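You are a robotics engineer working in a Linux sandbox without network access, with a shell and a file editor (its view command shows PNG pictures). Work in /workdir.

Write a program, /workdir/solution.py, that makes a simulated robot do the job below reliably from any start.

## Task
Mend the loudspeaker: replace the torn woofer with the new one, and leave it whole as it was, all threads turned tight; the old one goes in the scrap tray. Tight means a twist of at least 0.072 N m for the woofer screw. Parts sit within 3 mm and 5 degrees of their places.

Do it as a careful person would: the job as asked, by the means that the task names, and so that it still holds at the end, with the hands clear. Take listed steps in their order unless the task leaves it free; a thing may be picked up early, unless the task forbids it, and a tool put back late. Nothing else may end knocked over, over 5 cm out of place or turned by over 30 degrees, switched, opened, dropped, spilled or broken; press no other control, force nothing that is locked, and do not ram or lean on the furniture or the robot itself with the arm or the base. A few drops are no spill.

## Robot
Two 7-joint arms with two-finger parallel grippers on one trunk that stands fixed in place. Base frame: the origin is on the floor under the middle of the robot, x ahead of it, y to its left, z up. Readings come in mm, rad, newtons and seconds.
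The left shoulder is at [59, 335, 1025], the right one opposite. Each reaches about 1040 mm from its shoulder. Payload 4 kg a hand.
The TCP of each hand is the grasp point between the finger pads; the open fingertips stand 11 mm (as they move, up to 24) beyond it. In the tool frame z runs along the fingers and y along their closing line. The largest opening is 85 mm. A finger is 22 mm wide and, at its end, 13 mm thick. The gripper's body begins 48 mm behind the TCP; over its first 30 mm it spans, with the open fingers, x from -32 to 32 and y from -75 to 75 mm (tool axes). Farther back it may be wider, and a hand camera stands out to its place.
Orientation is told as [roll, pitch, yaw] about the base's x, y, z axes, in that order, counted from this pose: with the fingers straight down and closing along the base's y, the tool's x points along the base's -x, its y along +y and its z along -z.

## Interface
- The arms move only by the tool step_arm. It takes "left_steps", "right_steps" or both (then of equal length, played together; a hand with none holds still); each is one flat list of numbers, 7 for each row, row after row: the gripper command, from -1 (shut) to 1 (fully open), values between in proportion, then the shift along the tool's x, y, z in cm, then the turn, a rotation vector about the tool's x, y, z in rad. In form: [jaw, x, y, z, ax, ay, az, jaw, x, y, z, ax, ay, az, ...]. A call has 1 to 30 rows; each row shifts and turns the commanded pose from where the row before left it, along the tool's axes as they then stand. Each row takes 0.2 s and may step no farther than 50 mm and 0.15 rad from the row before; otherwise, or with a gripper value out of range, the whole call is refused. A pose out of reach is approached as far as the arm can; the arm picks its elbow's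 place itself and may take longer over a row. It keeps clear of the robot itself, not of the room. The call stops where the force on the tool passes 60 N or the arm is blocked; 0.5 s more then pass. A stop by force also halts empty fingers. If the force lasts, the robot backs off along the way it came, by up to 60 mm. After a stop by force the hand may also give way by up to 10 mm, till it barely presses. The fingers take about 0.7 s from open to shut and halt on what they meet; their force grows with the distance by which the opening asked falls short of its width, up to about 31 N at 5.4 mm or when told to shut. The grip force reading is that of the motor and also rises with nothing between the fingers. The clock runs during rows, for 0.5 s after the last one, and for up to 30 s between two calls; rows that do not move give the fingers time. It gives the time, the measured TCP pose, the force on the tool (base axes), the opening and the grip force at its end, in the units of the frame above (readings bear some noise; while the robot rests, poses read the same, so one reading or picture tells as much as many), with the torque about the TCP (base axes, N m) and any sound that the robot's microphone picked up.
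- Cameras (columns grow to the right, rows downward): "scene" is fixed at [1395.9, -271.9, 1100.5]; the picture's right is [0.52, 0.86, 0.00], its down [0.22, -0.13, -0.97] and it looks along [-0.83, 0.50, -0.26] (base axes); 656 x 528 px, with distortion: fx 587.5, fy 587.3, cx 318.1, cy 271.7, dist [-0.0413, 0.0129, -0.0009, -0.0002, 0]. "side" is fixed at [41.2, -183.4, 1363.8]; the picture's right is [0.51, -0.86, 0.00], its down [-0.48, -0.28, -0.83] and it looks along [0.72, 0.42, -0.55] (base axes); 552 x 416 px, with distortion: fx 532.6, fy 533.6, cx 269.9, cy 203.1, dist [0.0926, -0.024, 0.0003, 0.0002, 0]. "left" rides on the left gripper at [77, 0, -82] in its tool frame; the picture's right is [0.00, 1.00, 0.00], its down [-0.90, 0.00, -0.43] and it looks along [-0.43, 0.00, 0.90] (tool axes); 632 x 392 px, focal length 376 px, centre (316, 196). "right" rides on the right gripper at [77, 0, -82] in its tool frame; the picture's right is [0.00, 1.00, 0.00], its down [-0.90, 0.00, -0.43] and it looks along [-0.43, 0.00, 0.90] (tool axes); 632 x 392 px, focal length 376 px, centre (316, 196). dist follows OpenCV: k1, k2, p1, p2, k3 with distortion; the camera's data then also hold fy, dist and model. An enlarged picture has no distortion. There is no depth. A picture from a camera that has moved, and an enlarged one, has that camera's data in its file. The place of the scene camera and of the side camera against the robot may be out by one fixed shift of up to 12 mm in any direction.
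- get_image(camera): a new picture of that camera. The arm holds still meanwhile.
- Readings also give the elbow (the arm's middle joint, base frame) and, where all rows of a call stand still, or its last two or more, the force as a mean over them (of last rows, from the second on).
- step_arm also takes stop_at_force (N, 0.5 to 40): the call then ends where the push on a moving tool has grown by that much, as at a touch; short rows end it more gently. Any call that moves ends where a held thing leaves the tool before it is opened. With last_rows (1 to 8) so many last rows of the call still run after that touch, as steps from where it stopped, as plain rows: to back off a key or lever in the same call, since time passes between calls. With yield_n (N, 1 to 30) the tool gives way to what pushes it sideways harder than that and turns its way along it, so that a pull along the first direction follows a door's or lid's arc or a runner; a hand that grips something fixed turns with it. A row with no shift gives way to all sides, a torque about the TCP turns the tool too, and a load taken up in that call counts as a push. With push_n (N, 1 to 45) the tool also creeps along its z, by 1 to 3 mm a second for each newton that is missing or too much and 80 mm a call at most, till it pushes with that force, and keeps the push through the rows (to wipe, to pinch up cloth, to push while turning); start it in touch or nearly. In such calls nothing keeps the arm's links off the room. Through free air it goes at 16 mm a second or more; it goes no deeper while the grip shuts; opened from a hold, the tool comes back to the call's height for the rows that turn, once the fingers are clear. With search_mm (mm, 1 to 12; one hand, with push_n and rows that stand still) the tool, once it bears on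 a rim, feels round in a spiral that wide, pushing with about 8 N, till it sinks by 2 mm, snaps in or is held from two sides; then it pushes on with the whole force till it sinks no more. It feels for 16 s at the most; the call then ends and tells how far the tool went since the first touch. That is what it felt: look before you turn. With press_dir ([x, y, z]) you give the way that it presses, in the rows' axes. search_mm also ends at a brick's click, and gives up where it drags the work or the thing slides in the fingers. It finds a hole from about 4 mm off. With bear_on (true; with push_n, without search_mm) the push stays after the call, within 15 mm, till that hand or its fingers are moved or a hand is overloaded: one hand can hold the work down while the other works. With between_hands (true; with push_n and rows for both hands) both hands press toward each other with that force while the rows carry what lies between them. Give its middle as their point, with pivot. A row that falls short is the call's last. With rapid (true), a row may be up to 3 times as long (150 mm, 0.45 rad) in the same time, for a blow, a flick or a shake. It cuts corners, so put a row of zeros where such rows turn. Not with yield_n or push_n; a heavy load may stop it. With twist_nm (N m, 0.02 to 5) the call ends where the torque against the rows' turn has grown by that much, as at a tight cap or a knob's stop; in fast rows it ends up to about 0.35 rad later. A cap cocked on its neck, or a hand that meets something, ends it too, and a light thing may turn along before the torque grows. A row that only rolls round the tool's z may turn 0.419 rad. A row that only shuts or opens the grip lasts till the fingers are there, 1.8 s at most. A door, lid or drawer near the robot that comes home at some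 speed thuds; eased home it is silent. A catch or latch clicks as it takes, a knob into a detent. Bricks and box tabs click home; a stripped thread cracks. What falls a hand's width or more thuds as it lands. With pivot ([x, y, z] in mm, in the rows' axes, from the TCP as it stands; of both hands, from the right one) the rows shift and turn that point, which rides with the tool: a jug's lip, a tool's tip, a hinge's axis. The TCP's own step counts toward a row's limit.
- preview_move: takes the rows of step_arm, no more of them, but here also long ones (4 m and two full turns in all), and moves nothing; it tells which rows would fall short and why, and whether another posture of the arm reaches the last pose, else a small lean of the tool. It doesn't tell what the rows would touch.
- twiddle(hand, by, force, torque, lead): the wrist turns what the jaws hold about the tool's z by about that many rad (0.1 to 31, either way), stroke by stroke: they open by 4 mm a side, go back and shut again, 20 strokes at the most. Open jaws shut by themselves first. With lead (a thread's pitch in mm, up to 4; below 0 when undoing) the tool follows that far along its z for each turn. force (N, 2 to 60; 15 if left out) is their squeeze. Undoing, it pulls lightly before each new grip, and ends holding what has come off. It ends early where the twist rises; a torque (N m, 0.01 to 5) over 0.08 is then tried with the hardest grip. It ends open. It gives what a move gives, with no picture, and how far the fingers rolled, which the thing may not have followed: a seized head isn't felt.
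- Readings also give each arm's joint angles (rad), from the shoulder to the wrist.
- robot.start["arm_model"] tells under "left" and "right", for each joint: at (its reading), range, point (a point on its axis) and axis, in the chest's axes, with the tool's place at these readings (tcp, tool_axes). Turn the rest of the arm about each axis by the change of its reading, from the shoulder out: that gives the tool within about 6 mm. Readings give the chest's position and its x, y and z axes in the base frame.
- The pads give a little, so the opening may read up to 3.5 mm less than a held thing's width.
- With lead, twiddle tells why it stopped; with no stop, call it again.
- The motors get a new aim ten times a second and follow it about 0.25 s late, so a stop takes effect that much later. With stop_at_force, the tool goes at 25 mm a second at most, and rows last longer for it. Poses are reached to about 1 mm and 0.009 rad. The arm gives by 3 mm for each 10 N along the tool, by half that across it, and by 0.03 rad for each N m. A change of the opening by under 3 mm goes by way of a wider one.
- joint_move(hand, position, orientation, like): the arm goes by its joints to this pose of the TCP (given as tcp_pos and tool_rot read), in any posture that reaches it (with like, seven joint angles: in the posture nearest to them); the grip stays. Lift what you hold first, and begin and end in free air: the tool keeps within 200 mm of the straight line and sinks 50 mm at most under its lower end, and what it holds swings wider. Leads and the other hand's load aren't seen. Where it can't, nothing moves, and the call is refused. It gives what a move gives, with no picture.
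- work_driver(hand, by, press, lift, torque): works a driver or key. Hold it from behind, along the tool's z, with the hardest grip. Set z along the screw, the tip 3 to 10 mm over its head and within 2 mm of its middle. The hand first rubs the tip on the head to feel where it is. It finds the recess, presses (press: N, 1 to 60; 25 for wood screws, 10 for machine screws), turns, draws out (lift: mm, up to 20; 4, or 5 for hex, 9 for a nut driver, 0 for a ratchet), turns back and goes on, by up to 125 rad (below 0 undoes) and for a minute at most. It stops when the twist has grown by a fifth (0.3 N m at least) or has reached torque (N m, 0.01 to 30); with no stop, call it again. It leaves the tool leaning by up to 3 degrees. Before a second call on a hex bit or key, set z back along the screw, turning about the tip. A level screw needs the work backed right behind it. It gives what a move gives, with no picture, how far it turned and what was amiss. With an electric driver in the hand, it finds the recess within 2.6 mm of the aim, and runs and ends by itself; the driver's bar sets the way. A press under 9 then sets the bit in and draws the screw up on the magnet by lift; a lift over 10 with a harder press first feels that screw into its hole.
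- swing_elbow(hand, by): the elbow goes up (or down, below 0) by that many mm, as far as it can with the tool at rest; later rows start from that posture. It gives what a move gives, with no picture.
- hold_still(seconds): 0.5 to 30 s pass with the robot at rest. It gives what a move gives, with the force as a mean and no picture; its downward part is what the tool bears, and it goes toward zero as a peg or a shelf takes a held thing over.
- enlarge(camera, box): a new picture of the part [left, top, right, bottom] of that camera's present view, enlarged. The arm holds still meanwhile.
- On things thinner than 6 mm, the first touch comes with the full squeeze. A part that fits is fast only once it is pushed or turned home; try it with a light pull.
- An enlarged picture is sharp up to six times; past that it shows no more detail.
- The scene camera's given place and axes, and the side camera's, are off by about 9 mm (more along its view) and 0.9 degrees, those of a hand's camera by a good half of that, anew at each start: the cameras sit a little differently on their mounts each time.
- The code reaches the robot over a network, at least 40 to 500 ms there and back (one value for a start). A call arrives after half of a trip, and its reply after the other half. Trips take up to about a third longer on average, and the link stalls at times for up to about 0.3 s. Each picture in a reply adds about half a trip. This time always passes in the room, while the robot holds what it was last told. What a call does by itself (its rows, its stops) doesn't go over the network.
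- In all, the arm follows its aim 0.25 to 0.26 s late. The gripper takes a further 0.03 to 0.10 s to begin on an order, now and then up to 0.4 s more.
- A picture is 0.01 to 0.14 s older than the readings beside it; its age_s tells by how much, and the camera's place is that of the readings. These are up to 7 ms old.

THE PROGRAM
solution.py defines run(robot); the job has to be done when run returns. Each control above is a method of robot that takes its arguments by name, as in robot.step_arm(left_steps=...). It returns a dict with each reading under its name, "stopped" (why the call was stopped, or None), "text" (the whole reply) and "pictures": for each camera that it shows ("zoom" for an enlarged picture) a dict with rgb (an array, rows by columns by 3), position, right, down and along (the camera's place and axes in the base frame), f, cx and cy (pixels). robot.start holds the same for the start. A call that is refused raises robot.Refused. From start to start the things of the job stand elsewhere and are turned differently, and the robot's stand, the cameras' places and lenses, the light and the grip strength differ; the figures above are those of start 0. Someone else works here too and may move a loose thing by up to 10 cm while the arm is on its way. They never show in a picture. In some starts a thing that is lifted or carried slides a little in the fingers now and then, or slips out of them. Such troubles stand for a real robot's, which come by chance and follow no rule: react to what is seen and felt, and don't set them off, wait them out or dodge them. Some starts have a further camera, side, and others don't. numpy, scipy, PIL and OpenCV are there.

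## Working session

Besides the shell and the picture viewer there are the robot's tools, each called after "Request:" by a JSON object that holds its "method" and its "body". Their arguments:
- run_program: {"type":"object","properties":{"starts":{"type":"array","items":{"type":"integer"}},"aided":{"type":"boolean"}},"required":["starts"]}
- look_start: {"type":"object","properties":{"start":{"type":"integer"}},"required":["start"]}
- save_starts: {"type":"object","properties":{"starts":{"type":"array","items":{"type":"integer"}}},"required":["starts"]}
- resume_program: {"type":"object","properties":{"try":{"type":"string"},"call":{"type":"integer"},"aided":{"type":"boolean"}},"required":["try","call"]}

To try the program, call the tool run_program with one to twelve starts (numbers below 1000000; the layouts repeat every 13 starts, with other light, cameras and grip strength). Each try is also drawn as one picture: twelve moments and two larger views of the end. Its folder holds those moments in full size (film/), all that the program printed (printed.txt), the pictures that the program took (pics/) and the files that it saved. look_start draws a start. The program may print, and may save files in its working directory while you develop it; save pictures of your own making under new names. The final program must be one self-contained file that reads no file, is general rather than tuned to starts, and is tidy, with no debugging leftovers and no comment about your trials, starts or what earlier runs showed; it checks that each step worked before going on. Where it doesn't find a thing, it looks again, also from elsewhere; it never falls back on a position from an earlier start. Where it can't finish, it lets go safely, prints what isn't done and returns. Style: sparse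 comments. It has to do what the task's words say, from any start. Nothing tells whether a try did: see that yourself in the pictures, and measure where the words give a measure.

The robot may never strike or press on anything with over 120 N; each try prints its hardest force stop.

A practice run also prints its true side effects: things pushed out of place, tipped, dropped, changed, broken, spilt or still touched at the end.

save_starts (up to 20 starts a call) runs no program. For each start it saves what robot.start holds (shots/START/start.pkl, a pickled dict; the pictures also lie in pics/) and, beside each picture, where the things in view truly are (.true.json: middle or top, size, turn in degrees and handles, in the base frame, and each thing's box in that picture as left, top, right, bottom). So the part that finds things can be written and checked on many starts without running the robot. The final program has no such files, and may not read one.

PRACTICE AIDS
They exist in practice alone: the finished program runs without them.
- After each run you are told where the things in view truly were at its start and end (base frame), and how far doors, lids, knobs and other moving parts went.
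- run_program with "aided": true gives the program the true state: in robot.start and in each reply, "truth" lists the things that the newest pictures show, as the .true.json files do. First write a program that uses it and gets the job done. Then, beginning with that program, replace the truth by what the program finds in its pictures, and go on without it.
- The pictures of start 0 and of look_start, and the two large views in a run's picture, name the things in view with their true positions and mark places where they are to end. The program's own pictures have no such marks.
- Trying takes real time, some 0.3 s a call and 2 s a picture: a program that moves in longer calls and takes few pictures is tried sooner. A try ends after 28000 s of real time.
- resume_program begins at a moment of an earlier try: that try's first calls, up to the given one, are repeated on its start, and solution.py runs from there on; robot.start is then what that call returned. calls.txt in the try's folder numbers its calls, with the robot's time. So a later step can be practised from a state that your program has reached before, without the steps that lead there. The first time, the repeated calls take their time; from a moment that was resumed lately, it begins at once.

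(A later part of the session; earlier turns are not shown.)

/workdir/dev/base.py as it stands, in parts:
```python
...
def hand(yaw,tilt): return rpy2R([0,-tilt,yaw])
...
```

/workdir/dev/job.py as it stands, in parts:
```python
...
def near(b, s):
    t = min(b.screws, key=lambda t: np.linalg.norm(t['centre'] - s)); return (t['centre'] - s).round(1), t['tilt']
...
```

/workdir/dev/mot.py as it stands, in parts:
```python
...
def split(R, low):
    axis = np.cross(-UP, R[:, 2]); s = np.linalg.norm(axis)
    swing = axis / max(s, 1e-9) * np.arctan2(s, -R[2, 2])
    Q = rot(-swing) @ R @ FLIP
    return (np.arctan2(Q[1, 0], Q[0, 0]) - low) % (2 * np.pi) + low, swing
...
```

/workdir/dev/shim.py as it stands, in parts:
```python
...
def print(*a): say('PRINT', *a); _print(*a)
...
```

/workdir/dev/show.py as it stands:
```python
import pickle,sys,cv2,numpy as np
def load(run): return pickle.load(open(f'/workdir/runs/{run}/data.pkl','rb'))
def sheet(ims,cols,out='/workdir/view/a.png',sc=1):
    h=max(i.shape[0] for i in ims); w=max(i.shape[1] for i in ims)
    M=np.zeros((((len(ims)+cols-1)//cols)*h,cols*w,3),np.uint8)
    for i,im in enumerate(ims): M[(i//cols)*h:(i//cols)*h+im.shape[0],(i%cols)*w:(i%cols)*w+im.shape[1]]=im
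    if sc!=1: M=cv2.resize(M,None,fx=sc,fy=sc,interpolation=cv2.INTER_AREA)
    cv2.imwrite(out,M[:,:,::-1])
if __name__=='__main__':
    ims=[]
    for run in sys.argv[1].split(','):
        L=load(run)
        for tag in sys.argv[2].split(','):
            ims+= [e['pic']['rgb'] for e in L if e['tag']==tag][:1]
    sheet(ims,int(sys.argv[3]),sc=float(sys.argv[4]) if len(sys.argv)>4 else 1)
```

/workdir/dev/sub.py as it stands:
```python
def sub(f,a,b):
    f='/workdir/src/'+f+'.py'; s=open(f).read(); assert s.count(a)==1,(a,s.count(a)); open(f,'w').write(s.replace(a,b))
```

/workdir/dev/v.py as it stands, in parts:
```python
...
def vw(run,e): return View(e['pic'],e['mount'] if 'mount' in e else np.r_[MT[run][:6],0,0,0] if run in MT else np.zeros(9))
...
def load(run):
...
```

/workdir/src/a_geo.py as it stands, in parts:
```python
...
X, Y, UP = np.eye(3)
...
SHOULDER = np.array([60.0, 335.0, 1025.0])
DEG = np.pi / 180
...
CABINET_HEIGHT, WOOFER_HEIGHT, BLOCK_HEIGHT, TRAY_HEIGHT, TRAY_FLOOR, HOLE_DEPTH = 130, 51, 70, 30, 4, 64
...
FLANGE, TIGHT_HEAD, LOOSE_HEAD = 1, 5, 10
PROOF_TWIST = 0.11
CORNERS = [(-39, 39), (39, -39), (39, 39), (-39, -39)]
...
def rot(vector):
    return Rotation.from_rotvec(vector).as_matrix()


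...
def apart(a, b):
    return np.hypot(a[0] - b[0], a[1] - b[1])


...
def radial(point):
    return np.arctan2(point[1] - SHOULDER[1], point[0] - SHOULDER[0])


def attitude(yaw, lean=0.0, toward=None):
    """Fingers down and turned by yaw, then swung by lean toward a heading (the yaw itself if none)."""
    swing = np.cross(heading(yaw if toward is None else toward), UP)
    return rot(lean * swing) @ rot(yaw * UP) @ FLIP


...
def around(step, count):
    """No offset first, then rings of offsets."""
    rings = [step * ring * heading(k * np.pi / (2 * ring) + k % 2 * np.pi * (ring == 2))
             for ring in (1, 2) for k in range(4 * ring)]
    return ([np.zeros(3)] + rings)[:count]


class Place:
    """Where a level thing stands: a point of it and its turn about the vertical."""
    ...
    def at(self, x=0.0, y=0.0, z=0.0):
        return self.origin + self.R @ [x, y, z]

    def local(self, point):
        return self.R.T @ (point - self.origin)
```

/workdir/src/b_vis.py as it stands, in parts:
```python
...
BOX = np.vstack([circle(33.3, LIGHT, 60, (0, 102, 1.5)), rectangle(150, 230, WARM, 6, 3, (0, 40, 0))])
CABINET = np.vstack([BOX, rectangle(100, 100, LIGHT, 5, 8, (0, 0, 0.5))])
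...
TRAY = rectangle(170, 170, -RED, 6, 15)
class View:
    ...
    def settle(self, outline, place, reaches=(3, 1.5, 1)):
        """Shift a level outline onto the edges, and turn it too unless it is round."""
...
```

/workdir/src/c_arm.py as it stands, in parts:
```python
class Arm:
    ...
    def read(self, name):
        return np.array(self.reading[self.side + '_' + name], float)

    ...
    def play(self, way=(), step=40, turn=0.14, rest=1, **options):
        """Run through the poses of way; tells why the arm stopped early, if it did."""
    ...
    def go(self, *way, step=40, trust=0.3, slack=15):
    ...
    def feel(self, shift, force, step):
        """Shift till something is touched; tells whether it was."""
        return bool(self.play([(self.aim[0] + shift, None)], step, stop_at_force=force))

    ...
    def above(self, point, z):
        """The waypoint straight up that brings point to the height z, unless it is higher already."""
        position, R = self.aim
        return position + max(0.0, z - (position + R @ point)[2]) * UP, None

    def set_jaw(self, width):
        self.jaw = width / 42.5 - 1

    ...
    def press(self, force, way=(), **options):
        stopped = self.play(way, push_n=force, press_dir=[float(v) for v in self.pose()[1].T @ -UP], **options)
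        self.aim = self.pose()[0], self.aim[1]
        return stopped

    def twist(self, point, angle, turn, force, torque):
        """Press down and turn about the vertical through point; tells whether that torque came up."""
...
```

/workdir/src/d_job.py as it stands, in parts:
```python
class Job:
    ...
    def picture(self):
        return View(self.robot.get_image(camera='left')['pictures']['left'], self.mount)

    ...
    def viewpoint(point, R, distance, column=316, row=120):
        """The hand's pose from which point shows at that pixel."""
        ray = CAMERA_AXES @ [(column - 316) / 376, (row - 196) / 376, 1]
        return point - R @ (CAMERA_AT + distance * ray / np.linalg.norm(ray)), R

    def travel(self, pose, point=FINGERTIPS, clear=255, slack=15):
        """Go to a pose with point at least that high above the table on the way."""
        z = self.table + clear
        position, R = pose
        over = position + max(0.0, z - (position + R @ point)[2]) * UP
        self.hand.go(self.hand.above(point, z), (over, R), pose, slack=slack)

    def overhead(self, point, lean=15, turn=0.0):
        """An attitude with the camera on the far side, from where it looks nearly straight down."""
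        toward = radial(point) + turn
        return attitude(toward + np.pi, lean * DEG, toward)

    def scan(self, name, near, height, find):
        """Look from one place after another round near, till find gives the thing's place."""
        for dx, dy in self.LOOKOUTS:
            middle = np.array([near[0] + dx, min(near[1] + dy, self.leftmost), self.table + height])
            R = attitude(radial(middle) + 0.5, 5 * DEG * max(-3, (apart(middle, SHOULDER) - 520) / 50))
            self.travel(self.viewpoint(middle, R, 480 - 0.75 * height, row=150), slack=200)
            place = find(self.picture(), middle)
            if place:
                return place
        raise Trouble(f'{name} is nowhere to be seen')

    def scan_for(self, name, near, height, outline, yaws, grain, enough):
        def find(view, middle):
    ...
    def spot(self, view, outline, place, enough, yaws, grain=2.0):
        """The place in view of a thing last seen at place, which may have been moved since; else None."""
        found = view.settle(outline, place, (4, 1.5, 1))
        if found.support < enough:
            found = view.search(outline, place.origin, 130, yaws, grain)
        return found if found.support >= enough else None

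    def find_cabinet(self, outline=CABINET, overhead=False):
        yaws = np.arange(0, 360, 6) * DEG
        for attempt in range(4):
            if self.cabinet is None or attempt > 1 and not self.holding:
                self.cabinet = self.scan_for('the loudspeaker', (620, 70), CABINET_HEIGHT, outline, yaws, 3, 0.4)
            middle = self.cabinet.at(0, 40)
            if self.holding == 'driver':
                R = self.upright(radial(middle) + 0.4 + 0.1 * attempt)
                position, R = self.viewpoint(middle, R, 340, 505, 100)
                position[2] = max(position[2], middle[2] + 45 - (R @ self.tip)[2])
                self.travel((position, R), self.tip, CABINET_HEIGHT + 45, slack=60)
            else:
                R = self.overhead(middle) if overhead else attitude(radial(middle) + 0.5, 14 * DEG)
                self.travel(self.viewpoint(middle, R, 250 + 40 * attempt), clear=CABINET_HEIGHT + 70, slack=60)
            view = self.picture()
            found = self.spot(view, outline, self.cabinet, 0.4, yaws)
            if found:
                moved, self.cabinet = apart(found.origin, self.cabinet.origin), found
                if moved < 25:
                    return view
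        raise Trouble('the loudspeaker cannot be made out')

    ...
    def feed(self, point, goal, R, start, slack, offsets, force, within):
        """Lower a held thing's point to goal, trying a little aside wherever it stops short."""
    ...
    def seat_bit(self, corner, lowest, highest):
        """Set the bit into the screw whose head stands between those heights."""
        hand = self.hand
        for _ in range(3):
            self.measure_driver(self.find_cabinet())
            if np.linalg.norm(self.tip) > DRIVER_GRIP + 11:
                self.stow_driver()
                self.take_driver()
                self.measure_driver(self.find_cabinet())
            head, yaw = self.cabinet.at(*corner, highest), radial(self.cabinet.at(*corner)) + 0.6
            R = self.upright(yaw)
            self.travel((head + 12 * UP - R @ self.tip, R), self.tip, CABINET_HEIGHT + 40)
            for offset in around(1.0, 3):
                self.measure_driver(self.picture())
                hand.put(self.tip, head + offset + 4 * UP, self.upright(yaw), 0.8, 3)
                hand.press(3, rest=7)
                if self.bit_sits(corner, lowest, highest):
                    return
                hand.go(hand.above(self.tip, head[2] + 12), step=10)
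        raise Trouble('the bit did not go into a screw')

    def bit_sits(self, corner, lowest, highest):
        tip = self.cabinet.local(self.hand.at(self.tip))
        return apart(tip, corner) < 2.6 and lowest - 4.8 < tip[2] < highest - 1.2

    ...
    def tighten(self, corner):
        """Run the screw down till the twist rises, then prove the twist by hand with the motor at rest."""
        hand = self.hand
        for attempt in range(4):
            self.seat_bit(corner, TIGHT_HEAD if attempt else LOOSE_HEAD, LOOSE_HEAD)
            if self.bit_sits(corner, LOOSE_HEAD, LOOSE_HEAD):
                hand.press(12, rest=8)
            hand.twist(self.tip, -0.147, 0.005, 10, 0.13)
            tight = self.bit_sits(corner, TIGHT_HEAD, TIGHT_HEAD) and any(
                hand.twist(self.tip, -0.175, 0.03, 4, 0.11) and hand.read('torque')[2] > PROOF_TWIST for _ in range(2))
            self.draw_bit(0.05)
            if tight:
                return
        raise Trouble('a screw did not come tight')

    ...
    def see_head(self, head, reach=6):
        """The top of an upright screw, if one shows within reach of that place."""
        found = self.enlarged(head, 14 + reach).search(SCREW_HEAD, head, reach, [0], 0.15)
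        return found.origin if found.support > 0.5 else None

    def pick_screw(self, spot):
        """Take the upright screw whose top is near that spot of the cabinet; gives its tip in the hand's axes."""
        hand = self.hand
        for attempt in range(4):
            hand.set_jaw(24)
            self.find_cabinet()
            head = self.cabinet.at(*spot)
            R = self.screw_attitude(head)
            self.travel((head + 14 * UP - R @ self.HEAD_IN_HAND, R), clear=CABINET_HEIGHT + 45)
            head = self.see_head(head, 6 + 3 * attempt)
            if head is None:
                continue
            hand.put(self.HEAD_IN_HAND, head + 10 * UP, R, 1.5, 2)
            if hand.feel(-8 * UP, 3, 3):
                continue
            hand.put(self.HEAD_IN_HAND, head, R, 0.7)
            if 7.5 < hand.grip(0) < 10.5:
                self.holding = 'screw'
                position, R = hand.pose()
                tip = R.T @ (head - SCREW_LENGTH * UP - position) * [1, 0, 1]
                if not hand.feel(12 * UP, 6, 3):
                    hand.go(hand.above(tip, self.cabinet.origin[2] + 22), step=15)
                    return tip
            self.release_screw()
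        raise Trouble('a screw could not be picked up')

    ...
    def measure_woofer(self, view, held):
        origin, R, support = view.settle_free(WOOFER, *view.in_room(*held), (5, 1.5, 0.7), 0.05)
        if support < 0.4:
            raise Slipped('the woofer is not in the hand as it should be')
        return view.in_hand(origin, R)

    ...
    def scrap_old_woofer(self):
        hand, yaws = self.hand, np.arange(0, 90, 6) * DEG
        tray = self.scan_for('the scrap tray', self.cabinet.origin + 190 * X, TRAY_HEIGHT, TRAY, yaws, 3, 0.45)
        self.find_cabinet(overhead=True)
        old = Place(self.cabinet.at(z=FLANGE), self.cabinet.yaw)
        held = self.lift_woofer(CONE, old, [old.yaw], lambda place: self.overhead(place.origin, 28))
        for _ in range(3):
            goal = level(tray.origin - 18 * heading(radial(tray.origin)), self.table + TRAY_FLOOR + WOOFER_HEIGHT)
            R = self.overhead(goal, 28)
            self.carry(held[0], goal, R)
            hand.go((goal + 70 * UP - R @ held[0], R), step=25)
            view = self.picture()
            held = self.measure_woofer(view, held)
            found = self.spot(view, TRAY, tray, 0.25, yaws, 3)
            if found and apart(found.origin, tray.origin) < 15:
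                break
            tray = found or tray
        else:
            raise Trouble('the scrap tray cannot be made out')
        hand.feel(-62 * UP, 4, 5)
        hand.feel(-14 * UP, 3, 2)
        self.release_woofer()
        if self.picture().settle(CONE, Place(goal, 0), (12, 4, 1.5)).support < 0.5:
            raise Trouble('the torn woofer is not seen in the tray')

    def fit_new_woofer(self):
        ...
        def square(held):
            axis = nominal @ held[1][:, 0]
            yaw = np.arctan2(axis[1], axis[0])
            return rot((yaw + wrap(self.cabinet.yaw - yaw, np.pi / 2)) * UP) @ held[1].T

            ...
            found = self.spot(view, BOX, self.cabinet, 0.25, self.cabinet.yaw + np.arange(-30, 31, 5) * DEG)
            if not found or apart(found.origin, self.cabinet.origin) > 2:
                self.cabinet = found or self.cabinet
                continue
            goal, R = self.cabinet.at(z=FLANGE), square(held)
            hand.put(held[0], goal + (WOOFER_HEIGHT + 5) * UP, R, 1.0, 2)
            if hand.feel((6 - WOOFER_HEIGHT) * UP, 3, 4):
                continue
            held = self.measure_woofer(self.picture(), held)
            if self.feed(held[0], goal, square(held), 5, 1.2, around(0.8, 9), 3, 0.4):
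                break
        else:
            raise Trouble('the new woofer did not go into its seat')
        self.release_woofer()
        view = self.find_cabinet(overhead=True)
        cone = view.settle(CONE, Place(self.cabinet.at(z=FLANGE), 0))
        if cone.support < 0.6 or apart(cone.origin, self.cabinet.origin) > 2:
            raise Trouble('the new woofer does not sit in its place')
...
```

```bash
cd /workdir; grep -n "undo\|pick_screw" runs/025_start36/log.txt | head -2; awk '/undo/{f=1} f' runs/025_start36/log.txt | sed -E 's/  +/ /g; s/\[ /[/g; s/ \]/]/g; s/\x27//g' | grep -v "settle\|free\|get_image\|l 2 \[\|find_cabinet l" | cut -c1-190 | head -60; echo ...; tail -22 runs/025_start36/log.txt | sed -E 's/  +/ /g; s/\[ /[/g; s/ \]/]/g; s/\x27//g' | cut -c1-200
```

```text
64:  41 64 undo/seat_bit/find_cabinet l 20  [ 548.4 -113.3 1120.3] F [ 0.   0.5 -2.7] Tz 0.01 w 42.0 
65:  42 get_image undo/seat_bit/find_cabinet
# cabinet [641.54 -15.19 869.99] 10.06 sup 0.70 err [0.59 -0.8 -0.01] 10.0 screws [([-38.9, -38.6, -3.0], 0), ([-39.2, 39.7, -3.0], 0), ([39.4, -38.3, -3.0], 0), ([39.0, 40.0, -3.0], 0)]
# driver [77.67 0.28 196.91] [-0.36 -0. -0.93] err [0.33 0. -0.47]
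 43 67 undo/seat_bit l 7 [601. 18.1 1099.] F [0.3 -0.1 -3.5] Tz 0.0 w 42.0 
# driver [77.63 0.24 196.94] [-0.36 -0. -0.93] err [0.17 0.13 -0.41]
# put miss [-0.37 -0.3 -0.27]
 47 71 undo/seat_bit l 7 {push_n: 3} [598.2 15.9 1084.6] F [0.5 0.1 2.9] Tz 0.01 w 42.0 
# tip [0.11 0.6 2.93]
 48 75 undo l 20 {push_n: 13} [598.2 15.6 1088.] F [-0.7 1.1 9.9] Tz -0.03 w 42.0 
# tip [1.11 0.19 6.33]
 49 77 undo l 6 {push_n: 13} [598.2 15.9 1088.] F [-0.5 1.8 9.] Tz -0.02 w 42.0 
# tip [0.72 0.33 6.33]
 50 79 undo/draw_bit l 7 [598.6 15.6 1110.5] F [-0.4 -0.2 -3.5] Tz -0.02 w 42.0 
# cabinet [641.76 -15.36 869.99] 10.05 sup 0.70 err [0.81 -0.96 -0.01] 10.0 screws [([-39.1, -38.4, -3.0], 0), ([-39.4, 39.8, 2.0], 0), ([39.2, -38.1, -3.0], 0), ([38.8, 40.2, -3.0], 0)]
# driver [78.47 0.52 196.78] [-0.36 -0. -0.93] err [0.19 -0.06 -0.08]
 53 84 undo/seat_bit l 7 [666. -58.7 1120.1] F [1.1 0.1 -3.4] Tz 0.01 w 42.0 !! [left hand out of reach, approached as far as the arm can: row 5 (row 5: joint 4 at its end (1 is at the shoul
# driver [78.48 0.5 196.82] [-0.36 -0. -0.93] err [-0.29 0.33 -0.22]
# put miss [-0.2 -0.7 0.32]
 57 88 undo/seat_bit l 7 {push_n: 3} [687.6 -46.8 1084.4] F [0.3 1. 2.9] Tz 0.0 w 42.0 
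# tip [-0.22 0.65 2.52]
 58 92 undo l 20 {push_n: 13} [686.6 -46.3 1088.7] F [0.6 0.9 9.9] Tz 0.01 w 42.0 
# tip [0.31 0.76 6.82]
 59 94 undo l 6 {push_n: 13} [687. -46.2 1088.7] F [0. 0.5 9.1] Tz -0.03 w 42.0 
# tip [0.46 0.42 6.82]
 60 96 undo/draw_bit l 7 [686.6 -46.7 1101.] F [-0.6 0.4 -2.8] Tz -0.01 w 42.0 !! [left hand out of reach, approached as far as the arm can: row 6 (row 6: joint 4 at its end (1 is at the sho
 61 98 undo/draw_bit l 4 [685. -45.5 1105.8] F [-0.9 -0.3 -2.8] Tz 0.0 w 42.0 !! [left hand out of reach, approached as far as the arm can: row 2 (row 2: joint 4 at its end (1 is at the shou
# cabinet [641.45 -15.32 869.99] 10.07 sup 0.69 err [0.5 -0.92 -0.01] 10.0 screws [([-38.8, -38.5, -3.0], 0), ([-39.1, 39.8, 2.0], 0), ([38.3, -39.0, 2.0], 0), ([39.2, 40.1, -3.0], 0)]
# driver [78.53 0.59 196.76] [-0.36 -0. -0.93] err [-0.05 0.11 -0.06]
 65 103 undo/seat_bit l 8 [674.4 28.2 1097.] F [0.2 0.4 -2.8] Tz 0.0 w 42.0 
# driver [78.56 0.59 196.81] [-0.36 -0. -0.93] err [-0.58 0.03 -0.39]
# put miss [-0.56 -0.03 0.41]
 70 108 undo/seat_bit l 7 {push_n: 3} [674.5 30.6 1084.3] F [0.5 0.2 0.2] Tz 0.03 w 42.0 
# tip [-0.07 0.68 2.4]
 71 113 undo l 20 {push_n: 13} [674.5 30.7 1087.8] F [-0.5 0.4 9.8] Tz -0.02 w 42.0 
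# tip [0.99 0.35 5.9]
 72 114 undo l 6 {push_n: 13} [674.1 30.8 1087.8] F [-1.1 0.9 9.8] Tz 0.03 w 42.0 
# tip [1.03 0.31 5.9]
 73 116 undo/draw_bit l 7 [674.4 31. 1108.6] F [-0.4 0.3 -3.1] Tz -0.01 w 42.0 
# cabinet [641.49 -15.32 869.99] 10.05 sup 0.70 err [0.54 -0.93 -0.01] 10.0 screws [([-38.8, -38.5, -3.0], 0), ([-39.1, 39.8, 2.0], 0), ([38.3, -39.0, 2.0], 0), ([39.1, 40.1, 2.0], 0)]
# driver [78.32 0.85 196.31] [-0.36 -0. -0.93] err [0.45 -0.2 -0.34]
 76 120 undo/seat_bit l 5 [611.4 -60.5 1098.9] F [0.3 -1.4 -3.9] Tz 0.02 w 42.0 
# driver [78.33 0.85 196.33] [-0.36 -0. -0.93] err [-0.01 -0.21 -0.12]
# put miss [-0.62 0.84 -0.56]
 81 126 undo/seat_bit l 7 {push_n: 3} [611.3 -60.4 1084.2] F [0.5 0.4 2.5] Tz 0.02 w 42.0 
# tip [0.62 0.9 2.83]
 82 130 undo l 20 {push_n: 13} [611.2 -60.2 1087.9] F [0.7 -0.4 7.8] Tz -0.01 w 42.0 
# tip [1.23 0.18 6.53]
 83 132 undo l 6 {push_n: 13} [611.2 -60.2 1088.] F [0.3 0.2 11.4] Tz -0.02 w 42.0 
# tip [1.19 -0.01 6.63]
 84 134 undo/draw_bit l 7 [610.5 -59.9 1108.5] F [-0.5 0.6 -3.1] Tz -0.02 w 42.0 
 85 138 stow_driver l 19 [340.6 2. 1089.7] F [0.2 0. -2.9] Tz -0.02 w 42.0 
 86 142 stow_driver l 15 [371.2 52.5 1059.7] F [-0.3 -0.5 -2.5] Tz 0.0 w 42.0 
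# driver [66.87 0.28 212.21] [-0.28 -0. -0.96] err [-0.87 -0.09 -0.19]
 88 enlarge stow_driver
# search BLOCK_HOLE [378.29 178.26 809.99] 0.0 sup 1.00
 89 144 stow_driver l 5 [374.5 180.5 1065.9] F [0.5 0. -3.6] Tz 0.0 w 42.0 
 90 146 stow_driver/feed l 4 [374.8 180.1 1035.] F [0.5 0.3 -4.] Tz -0.01 w 42.0 
# put miss [-0. 1.1 -0.27]
 94 153 stow_driver/feed l 21 {stop_at_force: 3} [375.8 178.6 1012.5] F [0. -0.1 -2.5] Tz 0.05 w 42.0 
# feed True [0.5 0.1 0.03]
 95 156 stow_driver l 11 {stop_at_force: 4} [374.9 177.9 973.4] F [0.7 0.5 -4.1] Tz 0.02 w 42.0 
...
 132 206 park_screw/pick_screw/release_screw l 4 [595.1 17. 898.4] F [0.6 -0.1 -0.2] Tz -0.05 w 23.8 
 133 207 park_screw/pick_screw/release_screw l 3 [595.5 17.1 912.8] F [-0.1 0. 0.2] Tz -0.01 w 23.8 
 134 209 park_screw/pick_screw/find_cabinet l 6 [609.3 24.2 1027.9] F [-0.9 0.6 -0.1] Tz -0.01 w 23.8 
 135 get_image park_screw/pick_screw/find_cabinet
# settle CABINET [641.52 -14.88 869.99] 10.1 sup 0.69
# cabinet [641.52 -14.88 869.99] 10.05 sup 0.69 err [0.57 -0.48 -0.01] 10.0 screws [([-38.9, -38.9, 2.0], 0), ([-39.3, 39.3, 2.0], 0), ([38.2, -39.4, 2.0], 0), ([38.8, 38.7, 2.0], 0)]
 136 210 park_screw/pick_screw l 6 [595.1 17.3 911.6] F [0.1 0.4 0.1] Tz 0.0 w 23.8 
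 137 enlarge park_screw/pick_screw/see_head
# search SCREW_HEAD [595.8 16.97 879.99] 0.0 sup 1.00
# head [-0.5 0.25] true (array([-0.31, 0.28, 0.01]), 0)
 138 212 park_screw/pick_screw l 2 [595.3 17.5 908.6] F [-0.3 -0.8 0.1] Tz 0.0 w 23.8 
# put miss [0.28 0.5 0.55]
 139 213 park_screw/pick_screw l 4 {stop_at_force: 3} [595.4 17.2 901.3] F [-1. -0.1 0.1] Tz 0.0 w 23.8 
 140 214 park_screw/pick_screw l 2 [595.8 17. 899.] F [0.6 0.2 1.1] Tz 0.02 w 23.8 
 141 215 park_screw/pick_screw l 2 [595.8 17. 899.2] F [0.1 -0.5 0.1] Tz 0.01 w 23.8 
 142 216 park_screw/pick_screw l 2 [595.6 17.2 898.2] F [0.3 0. 0.1] Tz -0.03 w 23.8 
# put miss [0.58 0.2 0.15]
 143 218 park_screw/pick_screw l 4 [595.5 16.9 898.2] F [-0.5 -0.8 0.] Tz 0.01 w 9.1 
 144 219 park_screw/pick_screw l 5 {stop_at_force: 6} [595.6 17.2 898.2] F [0. -0.6 -0.5] Tz 0.01 w 9.1 !! [TOUCH]
 145 220 park_screw/pick_screw/release_screw l 4 [595.5 17.1 898.2] F [-0.2 1.6 0.2] Tz 0.03 w 23.9 
 146 222 park_screw/pick_screw/release_screw l 3 [595.8 17.4 911.9] F [1.1 -0.6 0.1] Tz 0.01 w 23.9 
PRINT not done: a screw could not be picked up
```

```bash
cd /workdir; tail -32 runs/025_start29/log.txt | sed -E 's/  +/ /g; s/\[ /[/g; s/ \]/]/g; s/\x27//g' | cut -c1-230; ls runs/025_start29 runs/025_start29/film; cat runs/025_start29/printed.txt | tail; tail -5 runs/024_start29/log.txt | cut -c1-200; awk '/pick_screw/{f=1} f' runs/025_start36/log.txt | sed -E 's/  +/ /g; s/\[ /[/g; s/ \]/]/g; s/\x27//g' | grep "saf\|stop_at_force: 6\|w 9" | cut -c1-200
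```

```text
 179 329 scrap_old_woofer l 8 {stop_at_force: 3} [858.9 81.3 815.5] F [-0.1 0.1 -0.9] Tz 0.03 w 19.9 !! [TOUCH]
 180 331 scrap_old_woofer/release_woofer l 4 [858.5 81.4 816.5] F [1.2 0.9 1.4] Tz 0.05 w 33.9 
 181 333 scrap_old_woofer/release_woofer l 4 [858.9 81.4 860.1] F [-1.6 0.7 -0.6] Tz -0.01 w 34.3 
 182 get_image scrap_old_woofer
# settle CONE [868.52 77.55 795.13] 0.0 sup 0.71
 183 336 fit_new_woofer/find_cabinet l 12 [627.9 159.1 1021.8] F [0.1 0. 0.] Tz -0.04 w 34.3 
 184 get_image fit_new_woofer/find_cabinet
# settle OPEN_CABINET [682.25 101.99 870.13] -0.0 sup 0.74
# cabinet [682.25 101.99 870.13] -0.02 sup 0.74 err [0.25 -0.01 0.13] 0.0 screws [([-53.3, 86.0, 7.9], 0), ([-55.3, 137.0, 7.9], 0), ([54.7, 85.0, 7.9], 0), ([55.7, 136.0, 7.9], 0)]
 185 343 fit_new_woofer/scan_for/scan l 27 [415.9 57.6 1131.3] F [0.1 0.1 1.1] Tz -0.01 w 34.3 
 186 get_image fit_new_woofer/scan_for/scan
# search WOOFER [502.8 64.44 791.13] 28.2 sup 1.00
 187 351 fit_new_woofer/lift_woofer l 30 [498.1 63.4 949.7] F [0.4 0. 0.4] Tz -0.02 w 34.3 
#MOVED new woofer [493.0, 8.0, 773.0] [-10. -57. 0.] -149.0 tilt 0 since 187
 188 353 fit_new_woofer/lift_woofer l 4 [498.3 64.3 849.2] F [0.6 -0.5 -0.5] Tz -0.01 w 34.3 
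 189 get_image fit_new_woofer/lift_woofer
# settle WOOFER [501.43 63.64 791.13] 28.0 sup 0.03
# search WOOFER [493.08 7.74 791.13] 30.9 sup 0.79
 190 357 fit_new_woofer/lift_woofer l 11 [487.5 7.1 909.3] F [0.1 -0.2 0.5] Tz 0.01 w 34.3 
 191 get_image fit_new_woofer/lift_woofer
# settle WOOFER [492.9 7.55 791.13] 30.8 sup 0.90
 192 359 fit_new_woofer/lift_woofer l 6 [487. 7.4 834.8] F [0.9 0.2 -0.8] Tz -0.02 w 34.3 
 193 361 fit_new_woofer/lift_woofer l 6 {stop_at_force: 4} [487.3 7.3 815.1] F [-0.3 -0.3 0.3] Tz 0.02 w 34.3 
 194 363 fit_new_woofer/lift_woofer l 2 [487.4 7.3 814.2] F [0.1 0.3 -1.] Tz 0.01 w 34.3 
 195 364 fit_new_woofer/lift_woofer l 2 [487.4 7.3 814.3] F [-0.5 0.8 -0.2] Tz -0.03 w 34.3 
 196 365 fit_new_woofer/lift_woofer l 2 [487.1 6.3 814.3] F [0.3 0.5 -0.2] Tz 0.0 w 34.3 
# put miss [-0.27 -0.31 -0.1]
 197 367 fit_new_woofer/lift_woofer l 4 [487.1 6.5 814.4] F [-0.3 1.6 0.] Tz -0.02 w 19.7 
 198 369 fit_new_woofer/lift_woofer l 5 {stop_at_force: 14} [487.9 6.3 826.4] F [0. 0.5 -3.8] Tz 0.01 w 19.7 
 199 371 fit_new_woofer/lift_woofer l 6 [488. 6.7 877.2] F [-0.5 0.1 0.3] Tz 0.03 w 0.0 
 200 372 fit_new_woofer/carry l 15 [487.8 6.9 877.1] F [-0.6 0.4 0.4] Tz 0.0 w 0.0 !! [stopped in row 1 (left hand): the held thing left the tool; the commanded pose is now the measured one]
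PRINT not done: the hand lost what it held
runs/025_start29:
calls.txt
data.pkl
film
film.png
log.txt
pics
printed.txt
solution.py

runs/025_start29/film:
00_0s.png
01_18s.png
02_43s.png
03_67s.png
04_88s.png
05_115s.png
06_139s.png
07_178s.png
08_214s.png
09_254s.png
10_321s.png
11_372s.png
not done: the hand lost what it held
#    put miss [-0.15  1.4   0.01]
  411 739 tighten/seat_bit l 7 {'push_n': 3} [ 721.8   61.4 1094.1] F [ 0.1  2.  -0.8] Tz -0.02 w 41.9 
#    tip [-0.05  0.3   7.81]
  412 741 tighten/seat_bit l 2  [ 721.3   60.6 1097. ] F [ 0.1  0.6 -2.2] Tz -0.04 w 41.9 
PRINT not done: the bit did not go into a screw
 108 177 park_screw/pick_screw l 4 [594.7 16.8 898.5] F [-1.2 1.7 0.1] Tz -0.01 w 9.1 
 109 178 park_screw/pick_screw l 5 {stop_at_force: 6} [594.7 16.8 898.5] F [0. 0.9 -0.7] Tz 0.01 w 9.1 !! [TOUCH]
 120 191 park_screw/pick_screw l 5 {stop_at_force: 6} [595. 16.8 897.6] F [-1.4 0. -1.4] Tz -0.02 w 8.8 !! [TOUCH]
 131 204 park_screw/pick_screw l 5 {stop_at_force: 6} [595.1 17. 898.4] F [-0.2 0.3 0.5] Tz 0.02 w 9.0 !! [TOUCH]
 143 218 park_screw/pick_screw l 4 [595.5 16.9 898.2] F [-0.5 -0.8 0.] Tz 0.01 w 9.1 
 144 219 park_screw/pick_screw l 5 {stop_at_force: 6} [595.6 17.2 898.2] F [0. -0.6 -0.5] Tz 0.01 w 9.1 !! [TOUCH]
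```

```bash
cd /workdir; cat dev/slides.py | head -40; python dev/slides.py 024 2>&1 | cut -c1-220 | head -50; python dev/slides.py 025 2>&1 | cut -c1-220 | head -70
```

```text
import sys,re,glob,numpy as np
for d in sorted(sum((glob.glob(f'/workdir/runs/{a}*') for a in sys.argv[1:]),[])):
    last=None; out=[]; n=tag=None
    for l in open(d+'/log.txt'):
        m=re.match(r'  (\d+) (\S+) (\S*)',l)
        if m: n,tag=m[1],m[3]
        if l.startswith('# dock'): pass
        if l.startswith('# driver'):
            v=np.array(re.search(r'\[(.*?)\]',l)[1].split(),float)
            if tag=='take_driver': out.append(f'| take {v.round(1)}')
            elif np.linalg.norm(v-last)>1.8: out.append(f'{n}:{tag.split("/")[0]} {(v-last).round(1)}')
            last=v
        if l.startswith('# woofer'):
            v=np.array(re.search(r'moved \[(.*?)\]',l)[1].split(),float)
            if np.linalg.norm(v)>1.3: out.append(f'W{n} {v.round(1)} '+re.search(r'tilt \[.*?\]',l)[0])
        if l.startswith('# head') and 'carry' in tag:
            m=re.match(r'# head \[(.*?)\]',l)
            if not m or np.linalg.norm(np.array(m[1].split(),float))>0.7: out.append(f'S{n} '+re.sub(r'array| +',' ',l[7:-1]))
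        if l.startswith('#MOVED'):
            v=np.array(re.findall(r'\[(.*?)\]',l)[1].split(),float)
            if np.linalg.norm(v)>8 and not ('woofer' in l and abs(v[2])>5): out.append(f'M{n}:{tag} '+l[7:].split('[')[0]+str(v))
        if 'leant' in l or 'thud' in l or 'crack' in l or 'left the tool' in l: out.append(f'!!{n} '+l.split('!!')[1][:70])
    print(d.split('/')[-1],re.sub(' +',' ','  '.join(out)))
024_start27 | take [ 83.8 1.7 189.4] W208 [ 1.2 -0.7 -1. ] tilt [-0.65 1.69] | take [ 86. -4.3 189.1]
024_start28 | take [ 83.8 1.2 188.8] S123 [0.81 0.57] true ( ([ 0.95, 0.91, -0.27]), 0) | take [ 84.4 -2.3 189.5]
024_start29 | take [ 83.5 1.1 189.5] 81:undo [-1.6 -0.5 3.3] 107:stow_driver [-3.6 -0.1 5.6] S146 [1.31 0.48] true ( ([ 0.42, -0.8 , 1.03]), 0) S180 [0.29 0.91] true ( ([-0.52, -1.24, 1.23]), 4) W200 [-0.5 -0. -1.6] tilt
024_start30 | take [ 83.4 1.1 188.7] 72:undo [-0. -0.4 4.7] W224 [ 1. 0.7 -0.9] tilt [-2.3 -4.48] | take [ 85.1 1. 187.9] 391:tighten [-2.1 -0.6 3.8]
024_start31 !!6 ['the left forearm leant on something, up to 26 N', 'stops so far: 1' !!7 ['the left forearm leant on something, up to 7 N', 'stops so far: 1']
024_start32 | take [ 83. 2.6 189.6] 39:green_shows [-0.6 -2.1 4.5] 42:undo [-2.7 -0.6 4.7] S142 [-0.37 0.77] true ( ([ 0.92, 0.56, -0.98]), 0) S160 [-0.14 0.81] true ( ([-0.07, 0. , -0.68]), 0) W180 [-2. -0. 0.8] tilt [-
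025_start29 | take [ 83.5 1. 188.8] 44:undo [-3. -0.4 3.8] M187:fit_new_woofer/lift_woofer new woofer [-10. -57. 0.] !!200 ['stopped in row 1 (left hand): the held thing left the tool; the com
025_start33 | take [ 83.9 2. 188.8] 61:undo [ 2.8 -0.3 -1.6] 92:stow_driver [ 2.1 -0.5 -1.4]
025_start34 | take [ 83.9 0.4 189.5] 43:undo [-4.4 -0.5 4.5] S146 [-0.9 -0.16] true ( ([ 0.14, 0.39, -0.41]), 0) S177 [0.86 0.9 ] true ( ([0.3 , 0.51, 1.18]), 0) W225 [ 1. -1. -0.6] tilt [1.18 1.61] W277 [-1. 1.1 0.7] ti
025_start35 | take [ 83.8 2.2 189.5] | take [ 84.7 4.1 189.3] 345:tighten [ 1.6 -0. -1.1]
025_start36 | take [ 83.5 1.8 188.6] 42:undo [-6. -1.5 8.2] 87:stow_driver [-11.5 -0.6 15.9]
025_start37 | take [ 84.2 0.4 189.1]
025_start38 | take [ 84.3 1.5 189. ] W200 [ 1. -0.9 -0.5] tilt [1.05 2.15] W244 [-1.1 1. 0.6] tilt [-1.13 -1.55] W247 [ 1.4 -1.2 -0.9] tilt [1.08 2.91] W298 [-1.4 1.3 0.9] tilt [-0.56 -2.41] W301 [ 1.3 -1.1 -1. ] tilt [0
025_start44 | take [ 83.7 0.6 189.4] 80:undo [-0.8 0. 2.7] 87:undo [ 2.1 0.1 -1.2] S119 [-0.7 -0.36] true ( ([ 0.4 , -0.38, -0.74]), 1) | take [ 81.8 -3.2 190.4] 357:tighten [ 1.8 0.8 -1. ] 367:tighten [-3.4 1.5 9.5]
```

View /workdir/runs/025_start29/film.png

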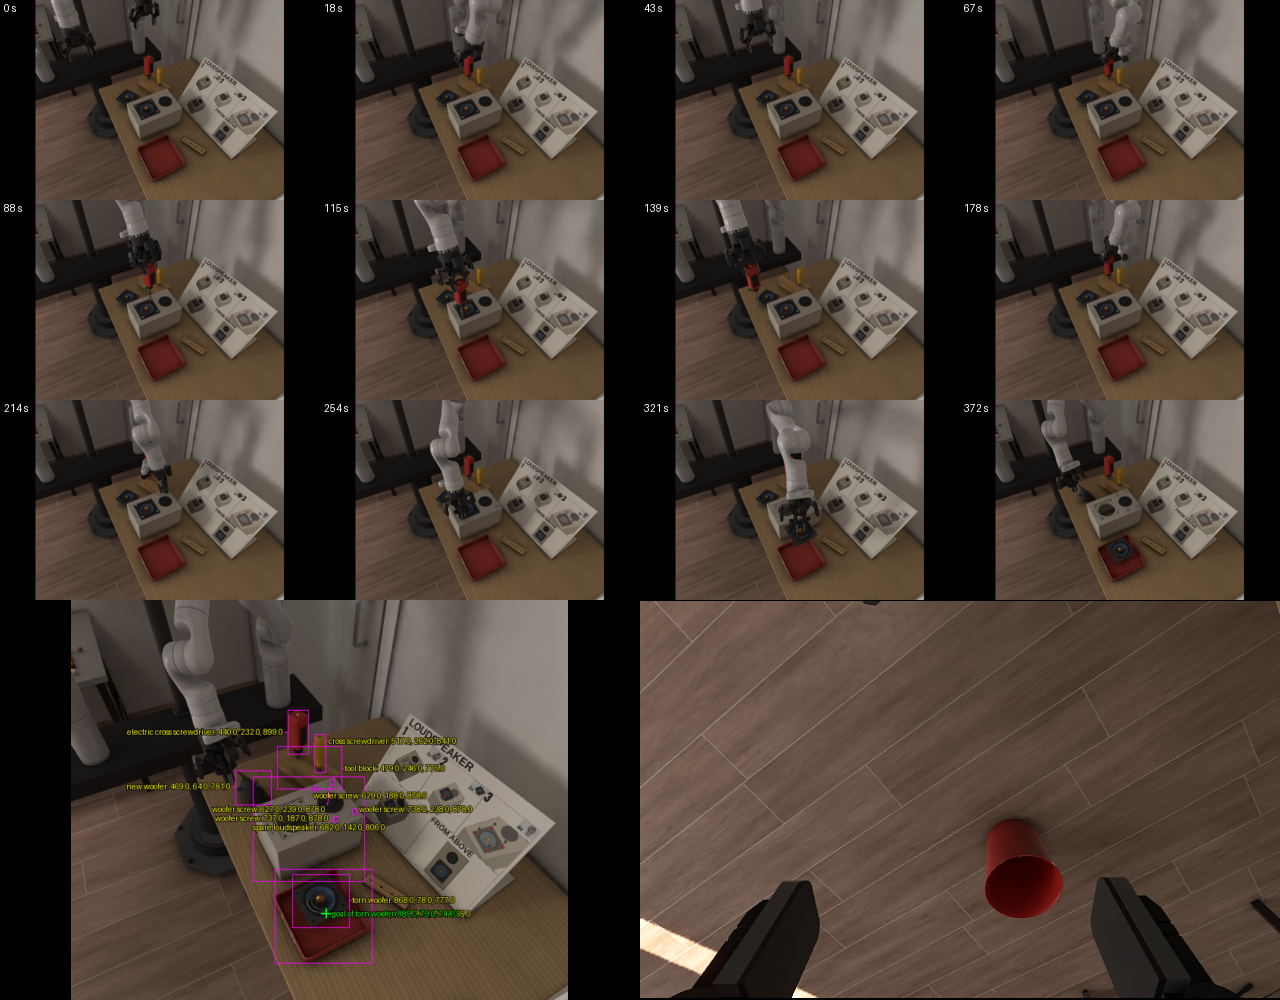

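```bash
cd /workdir; python - <<'E'
import json,glob,numpy as np
np.set_printoptions(suppress=True,precision=0,linewidth=200)
for s in range(13):
    T={}
    for f in glob.glob(f'shots/{s}/pics/*.true.json'):
        d=json.load(open(f)); 
        for t in (d if isinstance(d,list) else d.get('things',[])): T[t['name']]=t
    if not T: print(s,'none'); continue
    c=np.array(T['spare loudspeaker']['centre'][:2])
    print(s,c,T['spare loudspeaker']['yaw'],*[(n[:9],(np.array(T[n]['centre'][:2])-c).astype(int).tolist(),int(T[n]['yaw'])) for n in ('scrap tray','new woofer','tool block','screw stand','leaflet') if n in T])
print({k:(v.get('size')) for k,v in T.items()})
E
grep -h "MOVED" runs/02[0-5]*/log.txt | awk '{print}' | sed -E 's/ +/ /g' | python -c "
import sys,re,numpy as np
for l in sys.stdin:
    v=np.array(re.findall(r'\[(.*?)\]',l)[1].split(),float)
    if np.hypot(*v[:2])>8 and abs(v[2])<3: print(l.strip())
" | head -20
```

```text
#MOVED new woofer [493.0, 8.0, 773.0] [-10. -57. 0.] -149.0 tilt 0 since 187Traceback (most recent call last):
  File "<stdin>", line 10, in <module>
KeyError: 'centre'
```

```bash
cd /workdir; ls shots shots/0/pics; python - <<'E'
import json,glob,numpy as np
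np.set_printoptions(suppress=True,precision=0,linewidth=200)
for s in range(13):
    T={}
    for f in glob.glob(f'shots/{s}/pics/*.true.json'):
        d=json.load(open(f)); 
        for t in (d if isinstance(d,list) else d.get('things',[])): T[t['name']]=t
    if not T: print(s,'none'); continue
    P=lambda n: np.array(T[n].get('centre',T[n].get('top',T[n].get('middle')))[:2])
    if s==0:
        for k,v in T.items(): print(k,{a:b for a,b in v.items() if a not in('name','box')})
    c=P('spare loudspeaker')
    print(s,c,[v for k,v in T['spare loudspeaker'].items() if k in('yaw','turn')],*[(n[:9],(P(n)-c).astype(int).tolist()) for n in ('scrap tray','new woofer','tool block','screw stand','leaflet') if n in T])
E
```

```text
shots:
0
1
10
11
12
2
3
4
5
6
7
8
9

shots/0/pics:
000_left.json
000_left.png
000_left.true.json
000_right.json
000_right.png
000_right.true.json
000_scene.json
000_scene.png
000_scene.true.json
000_side.json
000_side.png
000_side.true.json
spare loudspeaker {'centre': [666.0, 184.0, 806.0], 'size': [150.0, 230.0, 133.0], 'yaw': 2.0, 'tilt': 0, 'foot_top_z': [740.0, 873.0]}
new woofer {'centre': [462.0, 99.0, 773.0], 'size': [98.0, 98.0, 67.0], 'yaw': -99.0, 'tilt': 0, 'foot_top_z': [740.0, 807.0]}
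woofer screw {'centre': [705.0, 184.0, 867.0], 'size': [9.0, 9.0, 16.0], 'yaw': 2.0, 'tilt': 0, 'foot_top_z': [859.0, 875.0]}
torn woofer {'centre': [667.0, 144.0, 853.0], 'size': [98.0, 98.0, 67.0], 'yaw': 2.0, 'tilt': 0, 'foot_top_z': [820.0, 887.0]}
scrap tray {'top': [885.0, 125.0, 744.0], 'size': [164.0, 164.0], 'yaw': 0.0}
electric cross screwdriver {'centre': [426.0, 289.0, 899.0], 'size': [42.0, 42.0, 134.0], 'yaw': -8.0, 'tilt': 0, 'foot_top_z': [832.0, 966.0]}
cross screwdriver {'centre': [509.0, 276.0, 841.0], 'size': [32.0, 28.0, 190.0], 'yaw': -8.0, 'tilt': 1, 'foot_top_z': [746.0, 936.0]}
way bar (green end pushed in: it drives in; red: o {'centre': [427.0, 293.0, 848.0], 'moves': 'slides', 'axis': [-0.13, -0.99, 0.01], 'now': -5.0, 'shut_open': [-5.0, 5.0]}
electric cross screwdriver shaft {'centre': [426.0, 288.0, 795.0], 'moves': 'turns', 'axis': [0.0, 0.01, 1.0], 'pivot': [426.0, 287.0, 746.0], 'now': -0.0, 'shut_open': [0.0, 360.0]}
tool block {'centre': [468.0, 282.0, 775.0], 'size': [190.0, 70.0, 70.0], 'yaw': -8.0, 'tilt': 0, 'foot_top_z': [740.0, 810.0]}
0 [666. 184.] [2.0] ('scrap tra', [219, -59]) ('new woofe', [-204, -85]) ('tool bloc', [-198, 98])
1 [634.  93.] [2.0] ('scrap tra', [201, -68]) ('new woofe', [-197, -97]) ('tool bloc', [-230, 142]) ('leaflet', [182, 277])
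2 [627.  62.] [3.0] ('scrap tra', [208, -37]) ('new woofe', [-177, -49]) ('tool bloc', [-239, 126])
3 [682. 142.] [0.0] ('scrap tra', [203, -67]) ('new woofe', [-179, -77]) ('tool bloc', [-203, 104])
4 [633.  41.] [-10.0] ('scrap tra', [202, -66]) ('new woofe', [-224, -78]) ('tool bloc', [-211, 122])
5 [567. -24.] [-2.0] ('scrap tra', [218, -51]) ('new woofe', [-242, -43]) ('tool bloc', [-226, 136]) ('leaflet', [125, 260])
6 [639.  80.] [0.0] ('scrap tra', [196, -55]) ('new woofe', [-198, -59]) ('tool bloc', [-220, 122]) ('leaflet', [92, 339])
7 [628. 111.] [-5.0] ('scrap tra', [207, -36]) ('new woofe', [-231, -60]) ('tool bloc', [-225, 126]) ('leaflet', [134, 297])
8 [634.  77.] [-10.0] ('scrap tra', [201, -52]) ('new woofe', [-226, -73]) ('tool bloc', [-220, 147]) ('screw sta', [182, 70]) ('leaflet', [125, 276])
9 [640. 227.] [-5.0] ('scrap tra', [195, -102]) ('new woofe', [-239, -140]) ('tool bloc', [-252, -23]) ('leaflet', [32, 281])
10 [634.  25.] [10.0] ('scrap tra', [201, -50]) ('new woofe', [-258, -53]) ('tool bloc', [-215, 141])
11 [646.  46.] [6.0] ('scrap tra', [189, -21]) ('new woofe', [-267, -77]) ('tool bloc', [-257, 81]) ('leaflet', [82, 344])
12 [646. 226.] [-5.0] ('scrap tra', [189, -101]) ('new woofe', [-237, -122]) ('tool bloc', [-252, 47])
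```

```bash
cd /workdir; python - <<'E'
exec(open('dev/sub.py').read())
sub('d_job','''    def scan(self, name, near, height, find):
        """Look from one place after another round near, till find gives the thing's place."""
        for dx, dy in self.LOOKOUTS:
            middle = np.array([near[0] + dx, min(near[1] + dy, self.leftmost), self.table + height])
            R = attitude(radial(middle) + 0.5, 5 * DEG * max(-3, (apart(middle, SHOULDER) - 520) / 50))
            self.travel(self.viewpoint(middle, R, 480 - 0.75 * height, row=150), slack=200)
''','''    def scan(self, name, near, height, find):
        """Look from one place after another round near, till find gives the thing's place."""
        for dx, dy in self.LOOKOUTS:
            middle = np.array([near[0] + dx, min(near[1] + dy, self.leftmost), self.table + height])
            far = apart(middle, SHOULDER)
            if far > 730 and height < CABINET_HEIGHT:
                pose = self.viewpoint(middle, self.overhead(middle, 28), 350)
            else:
                R = attitude(radial(middle) + 0.5, max(-15, (far - 520) / 10) * DEG)
                pose = self.viewpoint(middle, R, 480 - 0.75 * height, row=150)
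            self.travel(pose, slack=200)
''')
sub('d_job','''    def bit_sits(self, corner, lowest, highest):
        tip = self.cabinet.local(self.hand.at(self.tip))
        return apart(tip, corner) < 2.6 and''','''    def bit_sits(self, corner, lowest, highest, within=2.6):
        tip = self.cabinet.local(self.hand.at(self.tip))
        return apart(tip, corner) < within and''')
sub('d_job','''        """Run the screw down till the twist rises, then prove the twist by hand with the motor at rest."""''',
'''        """Run the screw down till the twist rises, then prove the twist once more: by hand, else by the motor."""''')
sub('d_job','''            hand.twist(self.tip, -0.147, 0.005, 10, 0.13)
            tight = self.bit_sits(corner, TIGHT_HEAD, TIGHT_HEAD) and any(
                hand.twist(self.tip, -0.175, 0.03, 4, 0.11) and hand.read('torque')[2] > PROOF_TWIST for _ in range(2))
''','''            hand.twist(self.tip, -0.147, 0.005, 10, PROOF_TWIST)
            tight = self.bit_sits(corner, TIGHT_HEAD, TIGHT_HEAD, 4.5) and (
                hand.twist(self.tip, -0.29, 0.03, 4, PROOF_TWIST) or hand.twist(self.tip, -0.058, 0.004, 10, PROOF_TWIST))
''')
sub('a_geo','PROOF_TWIST = 0.11','PROOF_TWIST = 0.13')
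sub('d_job','DRIVER_GRIP + 11','DRIVER_GRIP + 8')
sub('d_job','''        for attempt in range(4):
            hand.set_jaw(24)
''','''        for attempt in range(6):
            hand.set_jaw(24)
''')
sub('d_job','''                if not hand.feel(12 * UP, 6, 3):
                    hand.go(hand.above(tip, self.cabinet.origin[2] + 22), step=15)
                    return tip
''','''                caught = hand.feel(12 * UP, 6, 3)
                if caught:
                    hand.play(hand.turned(tip, 0.9), turn=0.08)
                    caught = hand.feel(12 * UP, 6, 3)
                if not caught:
                    hand.go(hand.above(tip, self.cabinet.origin[2] + 22), step=15)
                    return tip
''')
sub('d_job','self.see_head(head, 6 + 3 * attempt)','self.see_head(head, min(6 + 3 * attempt, 15))')
sub('c_arm','''        position, R = self.aim
        turned = rot(angle * UP) @ R
        way = [(position + R @ point - turned @ point, turned)]
        return 'torque' in (self.press(force, way, turn=turn, rest=0, twist_nm=torque) or '')
''','''        return 'torque' in (self.press(force, self.turned(point, angle, turn), rest=0, twist_nm=torque) or '')
''')
sub('c_arm','''    def set_jaw(self, width):''','''    def turned(self, point, angle, turn):
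        """The waypoints, turn apart, that turn the hand about the vertical through point."""
        position, R = self.aim
        count = int(np.ceil(abs(angle) / turn))
        turns = [rot(angle * k / count * UP) @ R for k in range(1, count + 1)]
        return [(position + R @ point - Q @ point, Q) for Q in turns]

    def set_jaw(self, width):''')
sub('d_job','hand.play(hand.turned(tip, 0.9), turn=0.08)','hand.play(hand.turned(tip, 0.9, 0.08))')
sub('d_job',"self.cabinet.origin + 190 * X, TRAY_HEIGHT","self.cabinet.origin + [190, -20, 0], TRAY_HEIGHT")
sub('d_job','''            view = self.picture()
            held = self.measure_woofer(view, held)
            found = self.spot(view, TRAY, tray, 0.25, yaws, 3)
''','''            found = self.spot(self.picture(), TRAY, tray, 0.25, yaws, 3)
''')
sub('d_job','''            held = self.measure_woofer(self.picture(), held)
            if self.feed(held[0], goal, square(held), 5, 1.2, around(0.8, 9), 3, 0.4):''','''            if self.feed(held[0], goal, R, 5, 1.2, around(0.8, 5), 3, 0.4):''')
E
python - <<'E'
exec(open('/workdir/dev/v.py').read())
ims=[]
for run in ('025_start44','024_start28','025_start34'):
    L=load(run)
    H=[e for e in L if e['tag'].endswith('seat_bit') and e['kind']=='get_image']
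    out=[]
    for e in H:
        v=vw(run,e); c=Place(*e['cabinet'])
        s=[v.settle(o,c,(4,1.5,1)) for o in (CABINET,BOX)]
        w=v.settle(CABINET,Place(c.origin+[20,14,0],c.yaw),(4,1.5,1))
        out.append('%.2f/%.2f/%.2f(%.1f)'%(s[0].support,s[1].support,w.support,apart(s[0].origin,c.origin)))
    print(run,*out)
    ims+=[np.array(e['pic']['rgb']) for e in H[:2]]
sheet(ims,3,0.66)
E
```

```text
025_start44 0.43/0.42/0.03(0.2) 0.13/0.18/0.02(0.7) 0.17/0.18/0.04(0.4) 0.38/0.37/0.02(0.7) 0.39/0.37/0.03(0.5) 0.38/0.36/0.02(0.2) 0.42/0.40/0.03(0.4) 0.15/0.20/0.02(0.4) 0.14/0.20/0.00(0.6) 0.36/0.35/0.03(0.4)
024_start28
025_start34 0.36/0.37/0.03(0.7) 0.30/0.30/0.01(0.2) 0.17/0.23/0.01(1.2) 0.43/0.45/0.04(0.4) 0.34/0.34/0.03(0.6) 0.24/0.24/0.02(0.4) 0.12/0.16/0.01(0.5) 0.12/0.16/0.01(0.6) 0.12/0.16/0.01(0.6) 0.10/0.13/0.02(0.4)Traceback (most recent call last):
  File "<stdin>", line 14, in <module>
  File "/workdir/dev/show.py", line 8, in sheet
    cv2.imwrite(out,M[:,:,::-1])
    ~~~~~~~~~~~^^^^^^^^^^^^^^^^^
cv2.error: OpenCV(4.12.0) :-1: error: (-5:Bad argument) in function 'imwrite'
> Overload resolution failed:
>  - Expected 'filename' to be a str or path-like object
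>  - Expected 'filename' to be a str or path-like object
```

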